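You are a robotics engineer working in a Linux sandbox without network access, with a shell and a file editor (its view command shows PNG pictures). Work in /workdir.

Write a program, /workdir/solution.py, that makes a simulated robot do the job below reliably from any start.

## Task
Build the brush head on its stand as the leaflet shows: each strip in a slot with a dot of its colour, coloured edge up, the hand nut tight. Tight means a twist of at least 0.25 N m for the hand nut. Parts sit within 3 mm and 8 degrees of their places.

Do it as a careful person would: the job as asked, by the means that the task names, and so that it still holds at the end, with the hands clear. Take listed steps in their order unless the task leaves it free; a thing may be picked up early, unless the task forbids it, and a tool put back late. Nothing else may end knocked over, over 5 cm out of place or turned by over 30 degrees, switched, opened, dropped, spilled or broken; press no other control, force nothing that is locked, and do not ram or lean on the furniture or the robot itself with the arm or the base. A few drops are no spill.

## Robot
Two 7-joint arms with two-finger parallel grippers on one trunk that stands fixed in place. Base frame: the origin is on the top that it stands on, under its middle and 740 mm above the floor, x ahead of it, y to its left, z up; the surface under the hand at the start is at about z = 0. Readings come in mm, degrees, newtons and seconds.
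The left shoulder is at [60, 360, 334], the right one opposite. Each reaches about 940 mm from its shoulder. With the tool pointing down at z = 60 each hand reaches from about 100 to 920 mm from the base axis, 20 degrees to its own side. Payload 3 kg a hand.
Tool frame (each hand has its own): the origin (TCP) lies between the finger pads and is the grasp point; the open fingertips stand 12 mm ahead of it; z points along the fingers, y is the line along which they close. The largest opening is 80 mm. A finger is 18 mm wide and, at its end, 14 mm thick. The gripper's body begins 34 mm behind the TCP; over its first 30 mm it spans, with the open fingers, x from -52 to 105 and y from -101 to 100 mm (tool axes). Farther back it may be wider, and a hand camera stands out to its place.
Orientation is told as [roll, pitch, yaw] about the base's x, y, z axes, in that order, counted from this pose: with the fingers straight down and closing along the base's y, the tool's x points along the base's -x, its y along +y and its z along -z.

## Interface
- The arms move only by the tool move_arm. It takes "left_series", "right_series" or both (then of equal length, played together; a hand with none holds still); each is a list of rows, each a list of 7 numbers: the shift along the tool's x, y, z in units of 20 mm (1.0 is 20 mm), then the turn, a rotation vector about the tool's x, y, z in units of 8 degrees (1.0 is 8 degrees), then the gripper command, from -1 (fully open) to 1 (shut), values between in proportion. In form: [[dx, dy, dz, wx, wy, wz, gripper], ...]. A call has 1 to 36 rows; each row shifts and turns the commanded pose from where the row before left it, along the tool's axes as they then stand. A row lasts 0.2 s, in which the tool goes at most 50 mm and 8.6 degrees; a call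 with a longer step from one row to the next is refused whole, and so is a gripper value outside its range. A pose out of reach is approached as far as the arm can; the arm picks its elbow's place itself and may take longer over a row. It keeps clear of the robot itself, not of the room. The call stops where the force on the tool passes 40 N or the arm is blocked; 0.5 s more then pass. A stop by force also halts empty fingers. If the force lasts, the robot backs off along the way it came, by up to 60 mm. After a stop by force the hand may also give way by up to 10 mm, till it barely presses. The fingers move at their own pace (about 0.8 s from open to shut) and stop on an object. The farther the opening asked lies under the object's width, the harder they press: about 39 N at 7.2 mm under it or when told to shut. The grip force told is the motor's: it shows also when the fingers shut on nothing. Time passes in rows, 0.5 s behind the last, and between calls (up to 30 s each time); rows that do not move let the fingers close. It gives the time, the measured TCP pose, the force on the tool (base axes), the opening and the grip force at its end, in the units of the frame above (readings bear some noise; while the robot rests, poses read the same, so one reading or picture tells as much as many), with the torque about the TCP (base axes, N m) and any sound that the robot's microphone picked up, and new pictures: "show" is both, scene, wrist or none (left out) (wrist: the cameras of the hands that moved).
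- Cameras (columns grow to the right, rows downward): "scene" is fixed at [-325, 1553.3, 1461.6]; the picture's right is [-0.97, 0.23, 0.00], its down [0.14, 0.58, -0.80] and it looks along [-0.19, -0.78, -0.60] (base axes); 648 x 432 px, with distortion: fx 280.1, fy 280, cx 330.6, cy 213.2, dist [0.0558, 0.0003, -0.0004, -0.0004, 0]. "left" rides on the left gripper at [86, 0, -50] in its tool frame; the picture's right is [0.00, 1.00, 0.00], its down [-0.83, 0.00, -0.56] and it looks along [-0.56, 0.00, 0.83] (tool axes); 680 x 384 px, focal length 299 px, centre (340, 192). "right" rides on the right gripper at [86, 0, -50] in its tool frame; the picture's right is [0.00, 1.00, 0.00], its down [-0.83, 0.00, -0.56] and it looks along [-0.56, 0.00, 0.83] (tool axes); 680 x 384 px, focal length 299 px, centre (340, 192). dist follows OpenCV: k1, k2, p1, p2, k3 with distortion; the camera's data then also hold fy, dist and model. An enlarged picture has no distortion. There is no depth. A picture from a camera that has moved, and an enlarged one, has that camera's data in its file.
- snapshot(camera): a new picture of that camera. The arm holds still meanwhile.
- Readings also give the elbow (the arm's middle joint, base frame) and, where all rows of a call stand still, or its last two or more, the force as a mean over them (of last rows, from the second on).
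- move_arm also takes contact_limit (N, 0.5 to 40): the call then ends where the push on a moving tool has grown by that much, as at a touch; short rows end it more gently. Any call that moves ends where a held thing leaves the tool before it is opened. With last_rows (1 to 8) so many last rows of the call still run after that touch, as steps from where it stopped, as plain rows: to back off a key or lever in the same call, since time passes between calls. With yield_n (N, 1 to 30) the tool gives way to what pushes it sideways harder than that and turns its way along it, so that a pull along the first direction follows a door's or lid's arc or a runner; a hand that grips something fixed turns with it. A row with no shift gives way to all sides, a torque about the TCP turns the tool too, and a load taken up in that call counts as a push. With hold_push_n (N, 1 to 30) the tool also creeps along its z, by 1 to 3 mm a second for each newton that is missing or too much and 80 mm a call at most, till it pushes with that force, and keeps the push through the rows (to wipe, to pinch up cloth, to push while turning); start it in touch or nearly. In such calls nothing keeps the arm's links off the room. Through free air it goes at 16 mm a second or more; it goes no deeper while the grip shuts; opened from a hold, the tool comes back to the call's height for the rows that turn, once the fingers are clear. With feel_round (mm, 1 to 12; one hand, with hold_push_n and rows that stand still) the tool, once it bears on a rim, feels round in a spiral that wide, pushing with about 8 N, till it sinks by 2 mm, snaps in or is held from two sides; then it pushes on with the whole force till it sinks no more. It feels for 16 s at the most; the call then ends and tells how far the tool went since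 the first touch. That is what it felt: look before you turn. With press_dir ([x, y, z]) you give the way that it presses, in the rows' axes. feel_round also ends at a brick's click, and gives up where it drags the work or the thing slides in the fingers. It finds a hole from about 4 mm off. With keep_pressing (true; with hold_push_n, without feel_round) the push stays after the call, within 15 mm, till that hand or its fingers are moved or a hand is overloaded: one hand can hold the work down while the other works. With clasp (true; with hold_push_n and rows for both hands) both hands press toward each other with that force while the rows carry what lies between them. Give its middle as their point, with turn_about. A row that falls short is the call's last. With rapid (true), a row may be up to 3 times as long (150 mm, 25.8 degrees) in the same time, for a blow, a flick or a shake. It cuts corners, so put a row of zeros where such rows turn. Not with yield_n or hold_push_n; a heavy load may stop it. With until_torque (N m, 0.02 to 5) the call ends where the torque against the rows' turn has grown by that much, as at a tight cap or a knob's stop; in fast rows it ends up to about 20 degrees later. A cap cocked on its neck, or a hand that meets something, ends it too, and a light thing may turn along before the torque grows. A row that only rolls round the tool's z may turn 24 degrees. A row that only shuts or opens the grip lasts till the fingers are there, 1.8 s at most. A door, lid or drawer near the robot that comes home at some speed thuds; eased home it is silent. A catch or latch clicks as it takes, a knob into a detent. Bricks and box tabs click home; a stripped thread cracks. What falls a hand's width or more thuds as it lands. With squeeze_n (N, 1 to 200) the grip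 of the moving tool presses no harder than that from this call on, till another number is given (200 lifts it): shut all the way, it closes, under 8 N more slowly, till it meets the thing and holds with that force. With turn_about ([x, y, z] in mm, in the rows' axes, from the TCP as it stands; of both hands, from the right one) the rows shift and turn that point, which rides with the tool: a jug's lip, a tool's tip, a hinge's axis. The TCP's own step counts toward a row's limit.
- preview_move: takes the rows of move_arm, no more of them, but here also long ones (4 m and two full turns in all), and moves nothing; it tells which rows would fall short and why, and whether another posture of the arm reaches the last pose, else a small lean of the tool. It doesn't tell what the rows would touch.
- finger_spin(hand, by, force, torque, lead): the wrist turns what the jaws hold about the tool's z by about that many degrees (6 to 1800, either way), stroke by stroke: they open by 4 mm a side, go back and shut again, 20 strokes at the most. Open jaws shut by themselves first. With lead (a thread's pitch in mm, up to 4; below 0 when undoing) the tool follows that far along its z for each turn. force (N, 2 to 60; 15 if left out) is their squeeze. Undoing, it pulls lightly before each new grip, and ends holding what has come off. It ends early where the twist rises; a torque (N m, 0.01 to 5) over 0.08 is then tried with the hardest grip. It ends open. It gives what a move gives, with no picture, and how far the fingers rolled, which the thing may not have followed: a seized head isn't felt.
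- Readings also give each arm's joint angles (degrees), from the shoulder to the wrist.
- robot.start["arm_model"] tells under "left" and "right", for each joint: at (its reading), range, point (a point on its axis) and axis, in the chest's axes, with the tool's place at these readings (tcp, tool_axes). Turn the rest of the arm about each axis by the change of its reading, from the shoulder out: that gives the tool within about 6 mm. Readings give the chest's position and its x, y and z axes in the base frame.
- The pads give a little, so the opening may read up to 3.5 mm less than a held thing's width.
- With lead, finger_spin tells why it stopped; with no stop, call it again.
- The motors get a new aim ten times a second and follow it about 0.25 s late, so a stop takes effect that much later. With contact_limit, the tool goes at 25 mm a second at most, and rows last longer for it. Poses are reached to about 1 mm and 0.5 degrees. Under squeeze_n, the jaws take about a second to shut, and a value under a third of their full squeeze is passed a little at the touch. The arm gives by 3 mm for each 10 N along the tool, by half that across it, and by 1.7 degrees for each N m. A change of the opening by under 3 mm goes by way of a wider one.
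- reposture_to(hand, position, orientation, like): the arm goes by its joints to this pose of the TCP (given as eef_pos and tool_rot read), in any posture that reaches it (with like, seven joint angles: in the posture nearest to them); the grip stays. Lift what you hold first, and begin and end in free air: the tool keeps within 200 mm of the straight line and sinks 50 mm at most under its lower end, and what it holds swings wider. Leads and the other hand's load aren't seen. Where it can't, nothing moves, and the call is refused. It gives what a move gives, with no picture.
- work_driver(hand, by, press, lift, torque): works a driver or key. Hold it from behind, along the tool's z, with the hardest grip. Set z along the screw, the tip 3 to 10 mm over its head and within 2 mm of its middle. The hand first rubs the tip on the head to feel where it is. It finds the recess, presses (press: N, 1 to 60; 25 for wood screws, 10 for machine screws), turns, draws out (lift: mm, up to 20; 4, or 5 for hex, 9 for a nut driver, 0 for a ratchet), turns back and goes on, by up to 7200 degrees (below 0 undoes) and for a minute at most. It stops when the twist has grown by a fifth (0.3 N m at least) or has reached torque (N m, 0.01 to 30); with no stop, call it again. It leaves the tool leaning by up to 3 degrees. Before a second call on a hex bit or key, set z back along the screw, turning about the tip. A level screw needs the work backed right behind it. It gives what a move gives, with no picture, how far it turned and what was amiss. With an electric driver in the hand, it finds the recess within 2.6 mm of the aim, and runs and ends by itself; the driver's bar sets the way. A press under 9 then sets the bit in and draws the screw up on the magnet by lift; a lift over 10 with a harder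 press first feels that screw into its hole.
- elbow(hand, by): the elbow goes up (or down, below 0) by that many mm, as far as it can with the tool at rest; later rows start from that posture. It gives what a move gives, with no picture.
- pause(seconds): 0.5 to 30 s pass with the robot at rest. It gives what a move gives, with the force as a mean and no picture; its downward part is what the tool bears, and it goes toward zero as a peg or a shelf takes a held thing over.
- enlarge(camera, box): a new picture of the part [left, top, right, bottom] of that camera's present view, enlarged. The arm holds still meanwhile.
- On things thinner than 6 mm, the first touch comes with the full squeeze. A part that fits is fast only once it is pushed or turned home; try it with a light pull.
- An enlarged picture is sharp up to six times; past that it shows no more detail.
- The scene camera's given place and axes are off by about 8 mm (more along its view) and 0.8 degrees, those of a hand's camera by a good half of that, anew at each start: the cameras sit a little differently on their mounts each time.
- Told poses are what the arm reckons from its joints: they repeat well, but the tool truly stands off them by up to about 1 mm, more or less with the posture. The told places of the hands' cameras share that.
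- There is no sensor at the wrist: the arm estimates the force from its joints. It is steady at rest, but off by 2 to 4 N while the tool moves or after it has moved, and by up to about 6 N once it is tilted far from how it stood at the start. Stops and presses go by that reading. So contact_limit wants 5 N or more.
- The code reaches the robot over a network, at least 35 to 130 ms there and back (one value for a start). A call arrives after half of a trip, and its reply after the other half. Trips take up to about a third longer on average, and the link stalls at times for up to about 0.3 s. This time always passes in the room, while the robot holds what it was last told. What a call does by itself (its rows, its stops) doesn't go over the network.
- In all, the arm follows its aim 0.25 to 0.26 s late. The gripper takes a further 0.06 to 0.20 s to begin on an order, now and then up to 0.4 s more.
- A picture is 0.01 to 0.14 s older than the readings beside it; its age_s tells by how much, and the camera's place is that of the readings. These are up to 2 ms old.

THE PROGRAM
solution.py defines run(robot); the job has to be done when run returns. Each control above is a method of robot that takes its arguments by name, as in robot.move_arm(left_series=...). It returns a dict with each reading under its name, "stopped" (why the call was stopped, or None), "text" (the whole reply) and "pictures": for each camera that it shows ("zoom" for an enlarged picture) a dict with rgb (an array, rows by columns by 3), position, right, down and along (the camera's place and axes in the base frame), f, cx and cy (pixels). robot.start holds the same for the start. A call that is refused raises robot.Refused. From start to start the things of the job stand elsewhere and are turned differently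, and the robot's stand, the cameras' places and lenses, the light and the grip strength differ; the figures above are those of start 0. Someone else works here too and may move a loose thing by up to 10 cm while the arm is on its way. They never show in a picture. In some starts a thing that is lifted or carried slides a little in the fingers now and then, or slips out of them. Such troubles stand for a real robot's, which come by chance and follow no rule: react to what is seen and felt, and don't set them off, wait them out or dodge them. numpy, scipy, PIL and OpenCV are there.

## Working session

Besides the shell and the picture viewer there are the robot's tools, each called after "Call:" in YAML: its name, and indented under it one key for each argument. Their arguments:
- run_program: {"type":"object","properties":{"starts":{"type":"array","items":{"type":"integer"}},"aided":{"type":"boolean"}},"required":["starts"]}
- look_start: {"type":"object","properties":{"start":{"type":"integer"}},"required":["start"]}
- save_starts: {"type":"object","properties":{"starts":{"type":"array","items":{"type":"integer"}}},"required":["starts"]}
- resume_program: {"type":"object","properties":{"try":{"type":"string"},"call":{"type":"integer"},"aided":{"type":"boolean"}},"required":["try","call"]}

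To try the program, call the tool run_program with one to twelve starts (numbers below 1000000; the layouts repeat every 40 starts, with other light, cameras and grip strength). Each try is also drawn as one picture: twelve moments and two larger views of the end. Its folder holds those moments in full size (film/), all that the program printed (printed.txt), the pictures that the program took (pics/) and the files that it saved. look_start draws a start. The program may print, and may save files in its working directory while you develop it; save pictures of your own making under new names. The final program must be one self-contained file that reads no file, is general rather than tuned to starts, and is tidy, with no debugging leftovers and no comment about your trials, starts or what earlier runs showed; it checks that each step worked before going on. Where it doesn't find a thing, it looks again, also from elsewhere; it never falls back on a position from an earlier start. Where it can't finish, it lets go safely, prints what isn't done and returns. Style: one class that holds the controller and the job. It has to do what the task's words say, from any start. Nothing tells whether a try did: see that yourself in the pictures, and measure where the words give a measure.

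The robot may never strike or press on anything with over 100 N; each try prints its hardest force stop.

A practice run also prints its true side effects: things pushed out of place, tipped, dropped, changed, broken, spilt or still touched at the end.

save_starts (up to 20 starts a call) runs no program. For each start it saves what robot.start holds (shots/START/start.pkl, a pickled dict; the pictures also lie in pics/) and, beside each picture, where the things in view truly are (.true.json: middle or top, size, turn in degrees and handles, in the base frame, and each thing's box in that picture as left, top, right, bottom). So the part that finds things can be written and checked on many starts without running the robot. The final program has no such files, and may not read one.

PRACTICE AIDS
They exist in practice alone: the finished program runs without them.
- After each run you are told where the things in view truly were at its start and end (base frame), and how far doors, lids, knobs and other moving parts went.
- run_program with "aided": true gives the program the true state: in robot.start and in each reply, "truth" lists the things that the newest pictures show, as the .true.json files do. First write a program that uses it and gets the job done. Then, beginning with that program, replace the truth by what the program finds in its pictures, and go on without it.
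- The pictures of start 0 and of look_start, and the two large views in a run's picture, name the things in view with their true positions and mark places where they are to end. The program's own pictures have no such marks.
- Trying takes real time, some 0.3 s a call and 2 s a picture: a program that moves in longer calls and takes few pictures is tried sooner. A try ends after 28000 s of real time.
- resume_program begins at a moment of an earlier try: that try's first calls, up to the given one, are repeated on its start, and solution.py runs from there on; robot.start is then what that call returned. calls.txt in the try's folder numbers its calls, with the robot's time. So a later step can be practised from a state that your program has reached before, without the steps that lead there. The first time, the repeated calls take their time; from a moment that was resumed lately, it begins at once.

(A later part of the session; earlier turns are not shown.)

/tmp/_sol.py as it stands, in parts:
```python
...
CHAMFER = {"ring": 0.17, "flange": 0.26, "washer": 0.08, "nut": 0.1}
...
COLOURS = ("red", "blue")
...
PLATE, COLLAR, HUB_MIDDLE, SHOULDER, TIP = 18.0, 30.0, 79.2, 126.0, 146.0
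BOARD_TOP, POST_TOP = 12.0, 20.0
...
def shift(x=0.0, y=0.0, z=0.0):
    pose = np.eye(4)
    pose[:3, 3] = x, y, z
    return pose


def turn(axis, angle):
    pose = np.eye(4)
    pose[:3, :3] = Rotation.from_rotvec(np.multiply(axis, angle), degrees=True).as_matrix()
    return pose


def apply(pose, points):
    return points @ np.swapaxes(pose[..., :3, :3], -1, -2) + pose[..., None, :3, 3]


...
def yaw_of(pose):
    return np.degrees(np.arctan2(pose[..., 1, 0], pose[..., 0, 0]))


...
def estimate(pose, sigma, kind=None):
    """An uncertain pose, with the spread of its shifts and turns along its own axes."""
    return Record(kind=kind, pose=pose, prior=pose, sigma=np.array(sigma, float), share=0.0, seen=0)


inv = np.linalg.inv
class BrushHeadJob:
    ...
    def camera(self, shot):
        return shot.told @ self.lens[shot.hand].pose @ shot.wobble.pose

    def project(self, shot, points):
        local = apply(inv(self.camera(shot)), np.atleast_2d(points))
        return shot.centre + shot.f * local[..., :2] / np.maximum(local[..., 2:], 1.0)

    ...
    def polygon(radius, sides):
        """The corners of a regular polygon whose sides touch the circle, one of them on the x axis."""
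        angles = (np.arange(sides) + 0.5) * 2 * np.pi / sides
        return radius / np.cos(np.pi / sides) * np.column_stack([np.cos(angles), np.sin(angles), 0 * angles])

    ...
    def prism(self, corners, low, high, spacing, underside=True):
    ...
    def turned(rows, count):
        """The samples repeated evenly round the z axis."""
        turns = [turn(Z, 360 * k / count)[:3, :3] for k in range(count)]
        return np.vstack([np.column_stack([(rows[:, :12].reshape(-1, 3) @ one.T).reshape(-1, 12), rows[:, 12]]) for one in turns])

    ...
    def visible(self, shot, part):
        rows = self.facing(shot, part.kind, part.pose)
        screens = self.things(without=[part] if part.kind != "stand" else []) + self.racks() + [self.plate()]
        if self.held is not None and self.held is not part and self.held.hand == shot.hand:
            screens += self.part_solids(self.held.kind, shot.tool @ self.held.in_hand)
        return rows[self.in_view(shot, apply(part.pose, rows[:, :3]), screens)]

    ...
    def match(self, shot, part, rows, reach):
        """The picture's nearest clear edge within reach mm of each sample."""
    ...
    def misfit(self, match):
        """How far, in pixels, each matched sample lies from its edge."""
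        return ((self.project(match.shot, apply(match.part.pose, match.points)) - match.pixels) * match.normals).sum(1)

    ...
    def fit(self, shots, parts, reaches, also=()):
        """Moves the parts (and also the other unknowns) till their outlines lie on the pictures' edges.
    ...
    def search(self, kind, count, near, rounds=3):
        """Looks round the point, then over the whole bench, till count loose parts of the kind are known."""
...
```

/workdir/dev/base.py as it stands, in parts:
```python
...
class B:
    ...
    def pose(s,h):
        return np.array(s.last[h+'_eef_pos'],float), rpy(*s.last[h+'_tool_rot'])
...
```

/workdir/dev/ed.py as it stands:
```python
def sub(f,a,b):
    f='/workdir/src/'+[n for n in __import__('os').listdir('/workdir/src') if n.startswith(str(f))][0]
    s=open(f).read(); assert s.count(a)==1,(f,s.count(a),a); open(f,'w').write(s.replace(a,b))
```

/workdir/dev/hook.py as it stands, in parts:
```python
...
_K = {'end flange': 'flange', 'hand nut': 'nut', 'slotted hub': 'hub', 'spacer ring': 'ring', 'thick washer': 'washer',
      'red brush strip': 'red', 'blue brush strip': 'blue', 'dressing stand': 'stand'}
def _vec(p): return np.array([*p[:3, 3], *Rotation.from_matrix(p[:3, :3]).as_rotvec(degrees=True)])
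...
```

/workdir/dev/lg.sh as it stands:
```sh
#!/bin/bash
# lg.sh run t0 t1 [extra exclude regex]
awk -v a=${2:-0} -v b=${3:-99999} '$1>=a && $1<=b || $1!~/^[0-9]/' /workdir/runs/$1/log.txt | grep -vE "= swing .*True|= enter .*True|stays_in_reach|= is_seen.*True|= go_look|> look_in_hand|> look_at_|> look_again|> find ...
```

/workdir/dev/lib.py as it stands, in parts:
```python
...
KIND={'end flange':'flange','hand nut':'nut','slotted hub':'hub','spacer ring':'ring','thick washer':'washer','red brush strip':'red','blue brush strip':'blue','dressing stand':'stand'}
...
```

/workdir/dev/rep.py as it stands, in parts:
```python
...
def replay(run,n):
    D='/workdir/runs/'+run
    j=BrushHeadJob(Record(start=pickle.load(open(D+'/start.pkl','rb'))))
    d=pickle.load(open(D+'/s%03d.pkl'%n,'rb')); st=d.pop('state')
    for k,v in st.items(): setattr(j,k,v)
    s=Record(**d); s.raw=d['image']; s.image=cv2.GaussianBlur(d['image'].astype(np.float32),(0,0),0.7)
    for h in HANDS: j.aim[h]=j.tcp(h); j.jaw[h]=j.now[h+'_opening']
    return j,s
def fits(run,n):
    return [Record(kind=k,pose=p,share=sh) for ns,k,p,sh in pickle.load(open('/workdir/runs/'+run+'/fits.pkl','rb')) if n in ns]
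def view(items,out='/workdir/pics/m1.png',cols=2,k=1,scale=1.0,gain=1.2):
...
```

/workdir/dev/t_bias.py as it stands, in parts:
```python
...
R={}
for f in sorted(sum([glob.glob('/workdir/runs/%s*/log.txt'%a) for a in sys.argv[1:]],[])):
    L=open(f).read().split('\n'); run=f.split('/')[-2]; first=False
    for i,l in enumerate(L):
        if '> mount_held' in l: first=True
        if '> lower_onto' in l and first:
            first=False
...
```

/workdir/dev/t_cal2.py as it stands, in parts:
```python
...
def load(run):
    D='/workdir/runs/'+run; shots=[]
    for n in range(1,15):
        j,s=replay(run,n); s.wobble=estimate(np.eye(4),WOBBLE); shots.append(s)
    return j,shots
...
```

View /workdir/pics/m1.png

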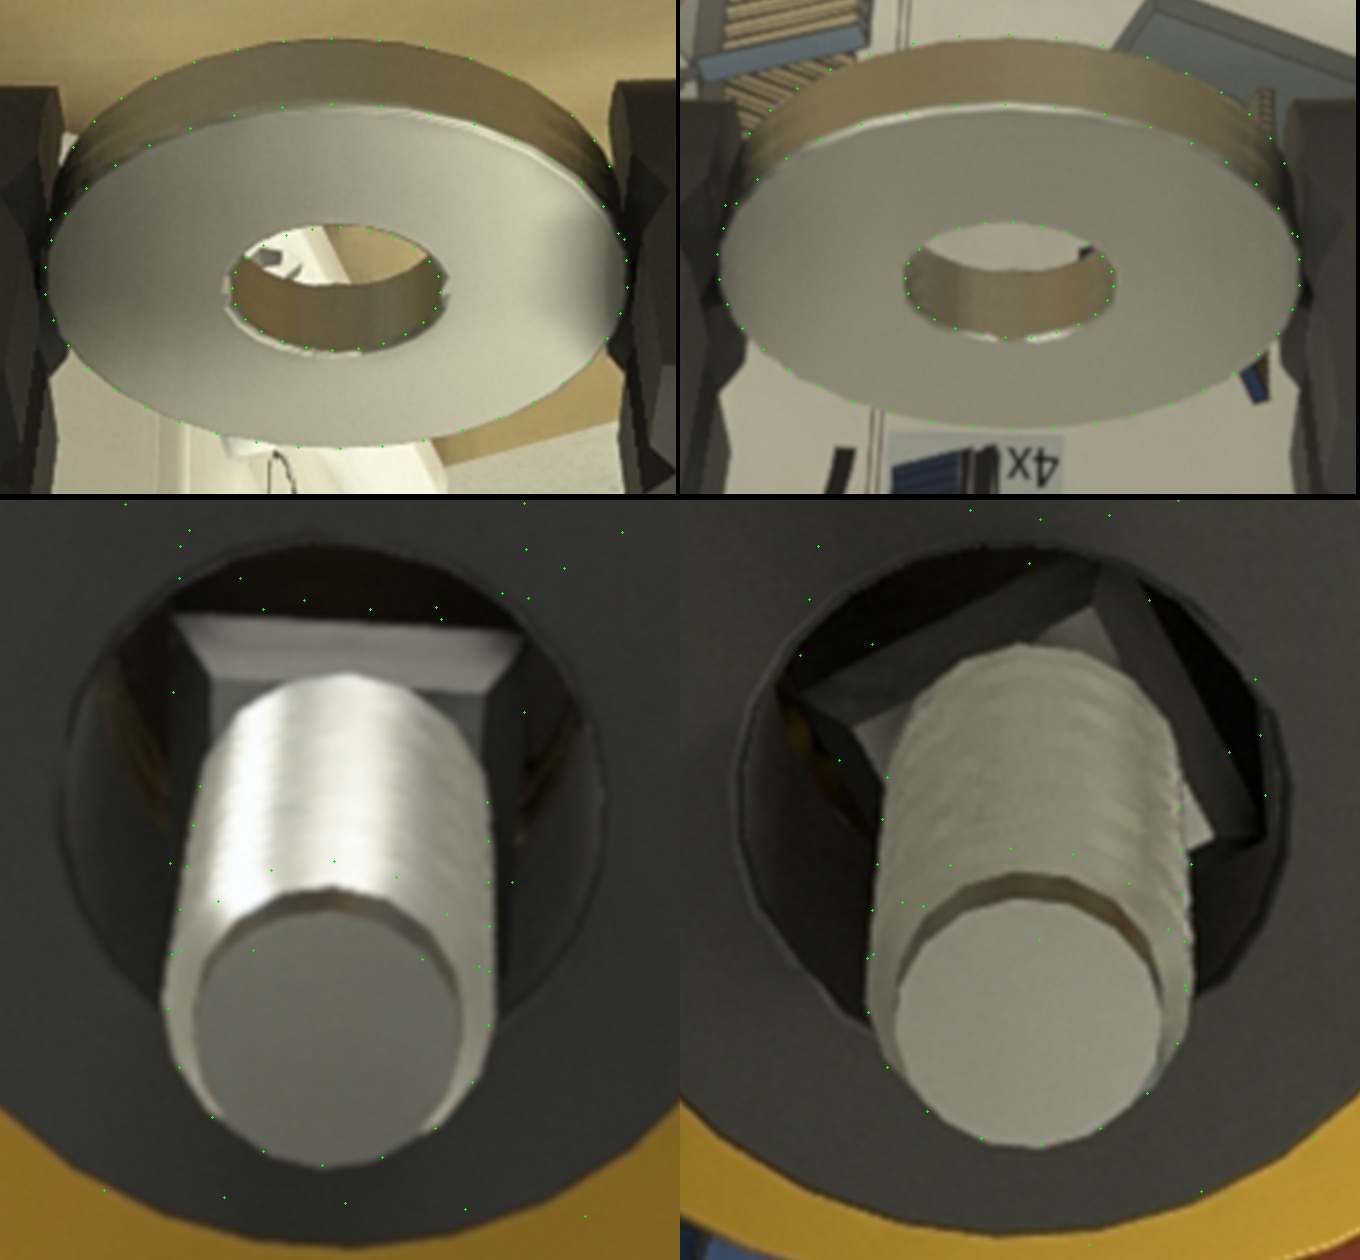

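```bash
cd /workdir/dev; python3 - <<'E'
from ed import sub
sub(40,'''        return np.vstack([self.turned(np.vstack(rows), 4), self.prism(self.polygon(22, 36), PLATE, COLLAR - 1, 6, False),
                          self.prism(self.polygon(6, 4), COLLAR, SHOULDER - 1.5, 6, False),
                          self.prism(self.polygon(4.85, 16), SHOULDER, TIP - 0.8, 4, False)])''','''        thread = self.prism(self.polygon(4.85, 16), SHOULDER, TIP - 3, 3, False)
        return np.vstack([self.turned(np.vstack(rows), 4), self.prism(self.polygon(22, 36), PLATE, COLLAR - 1, 6, False),
                          self.prism(self.polygon(6, 4), COLLAR, SHOULDER - 1.5, 6, False), thread[thread[:, 12] > 0],
                          self.prism(self.polygon(3.9, 16), TIP - 1.8, TIP, 2)])''')
sub(70,'''        self.stand.prior, self.stand.sigma = before, np.array([3, 3, 0.7, 0.15, 0.15, 3])
        self.fit(shots, [self.stand], (3, 1.5, 0.8, 0.5))''','''        self.stand.prior = self.stand.pose = shift(*before[:2, 3], BOARD_TOP) @ turn(Z, yaw_of(before))
        self.stand.sigma = np.array([3, 3, 0.6, 0.1, 0.1, 3])
        self.fit(shots, [self.stand], (4, 3, 2, 1.2, 0.8, 0.5))''')
E
cat > t_tip.py <<'E'
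from rep import *
import re,glob
out=[];res=[]
for f in sorted(sum([glob.glob('/workdir/runs/%s*/log.txt'%a) for a in sys.argv[1:]],[])):
    L=open(f).read().split('\n'); run=f.split('/')[-2]; first=False
    for i,l in enumerate(L):
        if '> mount_held' in l: first=True
        m=re.search(r'fit \[(\d+), (\d+)\] <stand',l)
        if m and first:
            first=False
            j,a=replay(run,int(m.group(1))); _,b=replay(run,int(m.group(2)))
            t=[x for x in a.truth+b.truth if x['name']=='dressing stand']
            if not t: continue
            j.stand.prior=j.stand.pose=shift(*j.stand.pose[:2,3],12)@turn(Z,yaw_of(j.stand.pose)); j.stand.sigma=np.array([3,3,0.6,0.1,0.1,3])
            j.fit([a,b],[j.stand],(4,3,2,1.2,0.8,0.5))
            Rz=turn(Z,-yaw_of(a.tool))[:3,:3]; tip=apply(j.stand.pose,np.array([[0,0,TIP]]))[0]
            old=[x for x in pickle.load(open('/workdir/runs/'+run+'/fits.pkl','rb')) if x[0]==[a.n,b.n]][0][2]
            c=np.array(t[0]['centre'])+73*Z
            out.append([len(j.built),*Rz@(tip-c),*Rz@(apply(old,np.array([[0,0,TIP]]))[0]-c),j.stand.share])
            M=j.match(b,j.stand,j.visible(b,j.stand),0.6); e=j.misfit(M)/M.scale
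            ctr=j.project(b,apply(j.stand.pose,M.points*[0,0,1])); sg=np.sign(((M.pixels-ctr)*M.normals).sum(1))
            near=(apply(inv(j.stand.pose),j.camera(b)[None,:3,3])[0][:2]@M.points[:,:2].T)>0
            z=M.points[:,2]
            res.append([np.median((-e*sg)[g]) if g.any() else np.nan for g in ((z>TIP-0.1)&near,(z>TIP-0.1)&~near,abs(z-TIP+1.8)<0.1,(z<TIP-3)&(z>SHOULDER))])
out=np.array(out); res=np.array(res)
for name,g in (('early',out[:,0]<3),('late',out[:,0]>3)):
    print(name,g.sum(),'new',out[g,1:4].mean(0),out[g,1:4].std(0),'old',out[g,4:7].mean(0),out[g,4:7].std(0),'share',out[g,7].mean(),out[g,7].min(),'res',np.nanmean(res[g],0))
E
python3 t_tip.py 018 020
```

```text
early 48 new [ 0.3  -0.1   0.04] [0.46 0.41 0.3 ] old [ 0.34 -0.09 -0.04] [0.4  0.41 0.29] share 0.8622064602871736 0.7287135124206543 res [-0.01  0.47  0.19  0.13]
late 51 new [0.34 0.01 0.35] [0.74 0.42 0.85] old [-0.06 -0.04 -0.06] [0.66 0.55 0.48] share 0.8214273137204787 0.659562349319458 res [-0.01  0.5   0.19  0.13]
```

```bash
cd /workdir/dev; python3 - <<'E'
from ed import sub
sub(40,'self.polygon(4.85, 16), SHOULDER, TIP - 3','self.polygon(4.95, 16), SHOULDER, TIP - 3')
sub(40,'self.prism(self.polygon(3.9, 16), TIP - 1.8, TIP, 2)','self.prism(self.polygon(4.05, 16), TIP - 1.8, TIP, 2)')
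E
python3 t_tip.py 018 020; python3 - <<'E'
from ed import sub
sub(40,'self.prism(self.polygon(4.05, 16), TIP - 1.8, TIP, 2)','self.prism(self.polygon(4.15, 16), TIP - 1.8, TIP, 2)')
E
python3 t_tip.py 018 020
```

```text
early 48 new [ 0.2  -0.08  0.05] [0.46 0.4  0.27] old [ 0.34 -0.09 -0.04] [0.4  0.41 0.29] share 0.894760021318992 0.7799153923988342 res [-0.14  0.08  0.06 -0.02]
late 51 new [0.07 0.03 0.13] [0.56 0.41 0.44] old [-0.06 -0.04 -0.06] [0.66 0.55 0.48] share 0.8963851659905677 0.7180155515670776 res [-0.11  0.04  0.14  0.01]
early 48 new [ 0.16 -0.09 -0.  ] [0.46 0.4  0.25] old [ 0.34 -0.09 -0.04] [0.4  0.41 0.29] share 0.8840678359071413 0.7955772280693054 res [-0.27 -0.08 -0.11 -0.02]
late 51 new [-0.05  0.03 -0.07] [0.48 0.41 0.34] old [-0.06 -0.04 -0.06] [0.66 0.55 0.48] share 0.8835513732012581 0.5792380571365356 res [-0.26 -0.12 -0.05  0.02]
```

```bash
cd /workdir/dev; python3 - <<'E'
from ed import sub
sub(40,'self.prism(self.polygon(4.15, 16), TIP - 1.8, TIP, 2)','self.prism(self.polygon(4.1, 16), TIP - 1.8, TIP, 2)')
E
cat > t_inh.py <<'E'
from rep import *
import re,glob
D={}
for f in sorted(sum([glob.glob('/workdir/runs/%s*/log.txt'%a) for a in sys.argv[1:]],[])):
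    L=open(f).read().split('\n'); run=f.split('/')[-2]; first=False
    for i,l in enumerate(L):
        if '> mount_held' in l: first=True
        if '> lower_onto' in l and first:
            first=False
            m=[m for m in (re.search(r'fit \[(\d+)\] <(\w+) ',x) for x in L[i-4:i]) if m][-1]
            if m.group(2) in COLOURS: continue
            j,s=replay(run,int(m.group(1))); p=fits(run,s.n)[-1].pose
            t=min((np.array(x['centre']) for x in s.truth if KIND.get(x['name'])==m.group(2)),key=lambda c:np.linalg.norm(c-p[:3,3]),default=None)
            if t is not None and np.linalg.norm(t-p[:3,3])<4: D.setdefault(m.group(2),[]).append((j,s,p,t))
for k,v in D.items():
  for ch in ([0] if k=='hub' else [CHAMFER[k],0.0,-0.1]):
    CHAMFER[k]=ch; E=[]
    for j,s,p,t in v:
        j.outlines={}; f=estimate(p,(2,2,2,4,4,4),k); j.fit([s],[f],(1.5,0.8,0.5)); Rz=turn(Z,-yaw_of(s.tool))[:3,:3]
        E.append([*Rz@(f.pose[:3,3]-t),f.share,(inv(s.tool)@f.pose)[1,3]])
    print(k,len(E),ch,np.mean(E,0),np.std(E,0))
E
python3 t_inh.py 018 020
```

```text
ring 27 0.17 [ 0.36  0.07  0.83  0.93 -0.01] [0.55 0.48 0.69 0.1  0.34]
ring 27 0.0 [-0.91  0.07 -0.01  0.93 -0.01] [0.67 0.49 0.53 0.12 0.35]
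ring 27 -0.1 [-1.68  0.07 -0.52  0.92 -0.01] [0.86 0.51 0.45 0.12 0.36]
flange 28 0.26 [ 0.74 -0.15  1.06  0.95  0.07] [0.61 0.46 0.41 0.03 0.36]
flange 28 0.0 [-0.36 -0.14  0.08  0.95  0.06] [0.63 0.47 0.39 0.03 0.36]
flange 28 -0.1 [-0.71 -0.14 -0.26  0.91  0.07] [0.69 0.46 0.38 0.05 0.36]
hub 15 0 [0.35 0.05 0.71 0.96 0.07] [0.48 0.46 0.24 0.01 0.28]
washer 14 0.08 [-0.45  0.13  0.24  0.94 -0.08] [0.37 0.39 0.49 0.03 0.28]
washer 14 0.0 [-1.44  0.13 -0.29  0.92 -0.08] [0.38 0.39 0.46 0.03 0.29]
washer 14 -0.1 [-2.44  0.15 -0.86  0.88 -0.1 ] [0.58 0.38 0.46 0.05 0.28]
nut 10 0.1 [-0.08 -0.42  0.93  0.54  0.33] [0.76 0.73 1.37 0.22 0.52]
nut 10 0.0 [-0.33 -0.45  0.75  0.54  0.37] [0.75 0.7  1.38 0.22 0.54]
nut 10 -0.1 [-0.59 -0.46  0.42  0.54  0.38] [0.92 0.7  1.36 0.22 0.54]
```

```bash
cd /workdir/dev; python3 - <<'E'
from ed import sub
sub(10,'CHAMFER = {"ring": 0.17, "flange": 0.26, "washer": 0.08, "nut": 0.1}','CHAMFER = {"ring": 0.14, "flange": 0.12, "washer": 0.115, "nut": 0.1}')
E
cd ..; W=160 dev/lg.sh 020_start23 745 1000 "plan_mount|is_seen|< examine -> None|< set_down|< shift_part|> shift_part|plan_fetch|plan_shift|changed by|look_again -> True|pick -> True|holds" | tail -n +8 | head -75
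```

```text
 753.9 573 < leave_on_stand -> True
 753.9 573 < mount_held -> True
 753.9 573 < do_step -> None
 753.9 573 > do_step blue
 753.9 573 > pick <blue [406.1 234 36.9] t0 y-90 s0.81/1002> <way left c16 [406 232 54.6] lean0 yaw-90>
 762.7 581 = move left [404.6 232.9 54.6] 4 -> True ([404.5, 232.8, 54.8], [-3.6, -0.6, 1.4])
 765.9 584 = move left [404.6 232.9 90.6] 5 -> True ([404.7, 232.9, 90.7], [-1.9, -0.2, 1.9])
 767.4 586 > mount_held
 767.4 587 < look_in_hand -> True [-1.5 -0.5 -17.6 0.2 -0.5 0.2]
 772.5 592 < look_at_hub -> True
 772.5 593 < look_in_hand -> True [-2 0.4 -17.8 0.1 -0.4 0.2]
 772.5 593 > lower_onto [396.7 428.6 91.2]
 778.5 596 = move left [398.5 429.8 150.7] 1.80 -> True ([398.8, 430.1, 151.4], [-4.0, -0.4, 3.3])
 781.5 597 = move left [398.5 429.8 109.1] 3.50 -> True ([398.9, 429.8, 109.4], [-2.3, 0.1, 0.8])
 781.5 597 < lower_onto -> True
 781.5 597 > leave_on_stand <blue [404.6 234.9 36.8] t0 y-90 s0.81/1002> <way left c10 [396.7 430 108.8] lean1 yaw46> [396.2 428.1 91.2]
 786.8 601 > check_seat left blue [396.2 428.1 91.2] True
 786.8 602 < find_on_stand -> <blue [396.4 427.7 90.6] t2 y46 s1.00/43>
 786.8 602 < check_seat -> True
 786.8 602 < leave_on_stand -> True
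 786.8 602 < mount_held -> True
 786.8 602 < do_step -> None
 786.8 602 > do_step blue
 786.8 602 > pick <blue [450.4 234 36.8] t1 y-90 s0.87/833> <way left c0 [450.2 232 54.5] lean1 yaw-90>
 800.9 610 = move left [448.8 232.9 54.9] 4 -> True ([449.0, 232.9, 55.1], [-3.5, -0.2, 0.1])
 804.4 613 = move left [448.8 232.9 90.9] 5 -> True ([448.9, 232.7, 90.8], [-2.7, -0.1, 0.5])
 805.9 616 < look_in_hand -> True [-1.4 -0.3 -18.1 -0.4 -0.1 0.1]
 805.9 616 > set_down
 811.0 621 < look_in_hand -> True [-2.1 -0.1 -18 -0.3 0.1 0.3]
 813.3 622 = move left [381.5 150.3 71.2] 10 -> True ([381.1, 150.2, 70.8], [-3.2, -0.6, 2.6])
 815.5 623 = move left [381.5 150.3 55.2] 2 -> True ([380.8, 150.6, 55.4], [-4.0, -0.8, 2.1])
 819.4 627 < examine -> <blue [378.7 151.6 36.5] t0 y-30 s0.94/60>
 819.4 627 > pick <blue [378.7 151.6 36.5] t0 y-30 s0.94/60> <way right c0 [380.3 150.5 54.3] lean0 yaw150>
 837.6 636 = move right [381.1 149 55.2] 4 -> True ([381.3, 148.6, 55.3], [-3.2, -2.0, -0.4])
 840.9 639 = move right [381.1 149 91.2] 5 -> True ([381.1, 148.7, 91.2], [-2.4, -1.5, -1.3])
 842.3 642 < look_in_hand -> True [1.7 -0.3 -17.4 0.4 -0.7 -179.9]
 842.3 642 > set_down
 848.0 647 < look_in_hand -> True [1.4 -0 -17.4 1.1 -0.7 -179.8]
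 850.2 648 = move right [339 149.4 70.5] 10 -> True ([339.2, 149.1, 70.8], [-1.1, -2.1, 0.5])
 852.4 649 = move right [339 149.4 54.5] 2 -> True ([339.1, 149.2, 55.4], [-0.4, -2.5, 0.4])
 856.6 653 < examine -> <blue [340.5 150.6 36.8] t0 y-120 s0.95/75>
 856.6 653 > pick <blue [340.5 150.6 36.8] t0 y-120 s0.95/75> <way right c0 [340.4 150.7 54.6] lean0 yaw150>
 873.5 661 = move right [340.4 150.9 54.8] 4 -> True ([340.3, 151.0, 54.9], [-0.1, -1.7, -1.0])
 877.5 664 = move right [340.4 150.9 90.8] 5 -> True ([340.0, 150.7, 90.5], [-1.3, -0.6, -2.1])
 877.5 666 ! move_arm stopped in row 4 (right hand): the held thing left the tool; the commanded pose is now the measured one ['heard: thud'] [339.9, 150.6, 215
 879.7 666 = move right [340.4 150.9 215 ] -> False ([339.9, 150.6, 215.4], [-1.7, -1.5, 0.7])
 881.9 668 < pick -> False
 881.9 668 > search blue 1 [339.7 150.8 197.4] 1
 888.8 674 < examine -> <blue [308.4 59.1 23.8] t89 y79 s1.00/65>
 888.8 674 < search -> True
 888.8 674 > pick <blue [308.4 59.1 23.8] t89 y79 s1.00/65> <way right c28 [308.9 60.5 35.6] lean37 yaw175>
 901.2 682 = move right [308.9 59.5 34.9] 4 -> True ([308.9, 59.4, 35.1], [-0.5, 0.8, -1.7])
 905.1 685 = move right [308.9 59.5 70.9] 5 -> True ([309.3, 59.6, 70.7], [-1.2, -2.5, -0.5])
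 906.8 688 < look_in_hand -> True [7.3 -0.2 -9.1 -39 41.8 -79.6]
 906.8 688 > set_down
 912.9 693 < look_in_hand -> True [7.4 -0.4 -9.5 -38.7 41.7 -79.7]
 915.2 694 = move right [339.9 150.6 46.6] 10 -> True ([339.5, 150.6, 46.5], [-0.8, -2.4, -1.7])
 917.4 695 = move right [339.9 150.6 30.6] 2 -> True ([339.5, 150.5, 30.6], [-0.7, -1.7, 2.4])
 922.0 699 < examine -> <blue [339.8 150.7 17.8] t87 y-30 s0.97/65>
 922.0 699 > pick <blue [339.8 150.7 17.8] t87 y-30 s0.97/65> <way right c34 [340.7 149.3 29.6] lean34 yaw65>
 928.5 705 < pick -> False
 928.5 705 > pick <blue [339.8 150.4 17.2] t90 y-30 s0.97/65> <way right c25 [339.8 150.4 29.1] lean38 yaw60>
 939.5 715 = move right [339.8 150.5 29.2] 4 -> True ([339.5, 150.3, 29.6], [-2.0, -2.2, -0.6])
 943.3 718 = move right [339.8 150.5 65.2] 5 -> True ([339.4, 149.6, 64.9], [-1.5, -3.2, 0.4])
 944.9 721 < look_in_hand -> True [8.2 -0 -9.4 -38.5 41.2 -80.3]
 944.9 721 > set_down
 948.7 726 < look_in_hand -> True [8.2 -0.5 -9.6 -38.6 41.5 -80.1]
 951.0 727 = move right [339.8 150.2 47.1] 10 -> True ([339.6, 149.8, 46.9], [-1.0, -2.6, 0.5])
 953.1 728 = move right [339.8 150.2 31.1] 2 -> True ([339.4, 149.7, 30.8], [-1.5, -2.6, -1.2])
 957.8 732 < examine -> <blue [339.4 149.8 19.2] t92 y-30 s0.95/65>
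 957.8 732 > pick <blue [339.4 149.8 19.2] t92 y-30 s0.95/65> <way left c38 [340.8 148.6 31 ] lean39 yaw-127>
 973.6 741 = move left [339.7 150 28.6] 4 -> True ([339.4, 149.8, 28.5], [-2.5, -1.5, -0.3])
 977.5 744 = move left [339.7 150 64.6] 5 -> True ([339.5, 150.2, 63.8], [-2.6, 0.3, 1.0])
 979.2 747 < look_in_hand -> True [4.7 0.4 -9.8 -100.5 -92.3 48.7]
 979.2 747 > set_down
```

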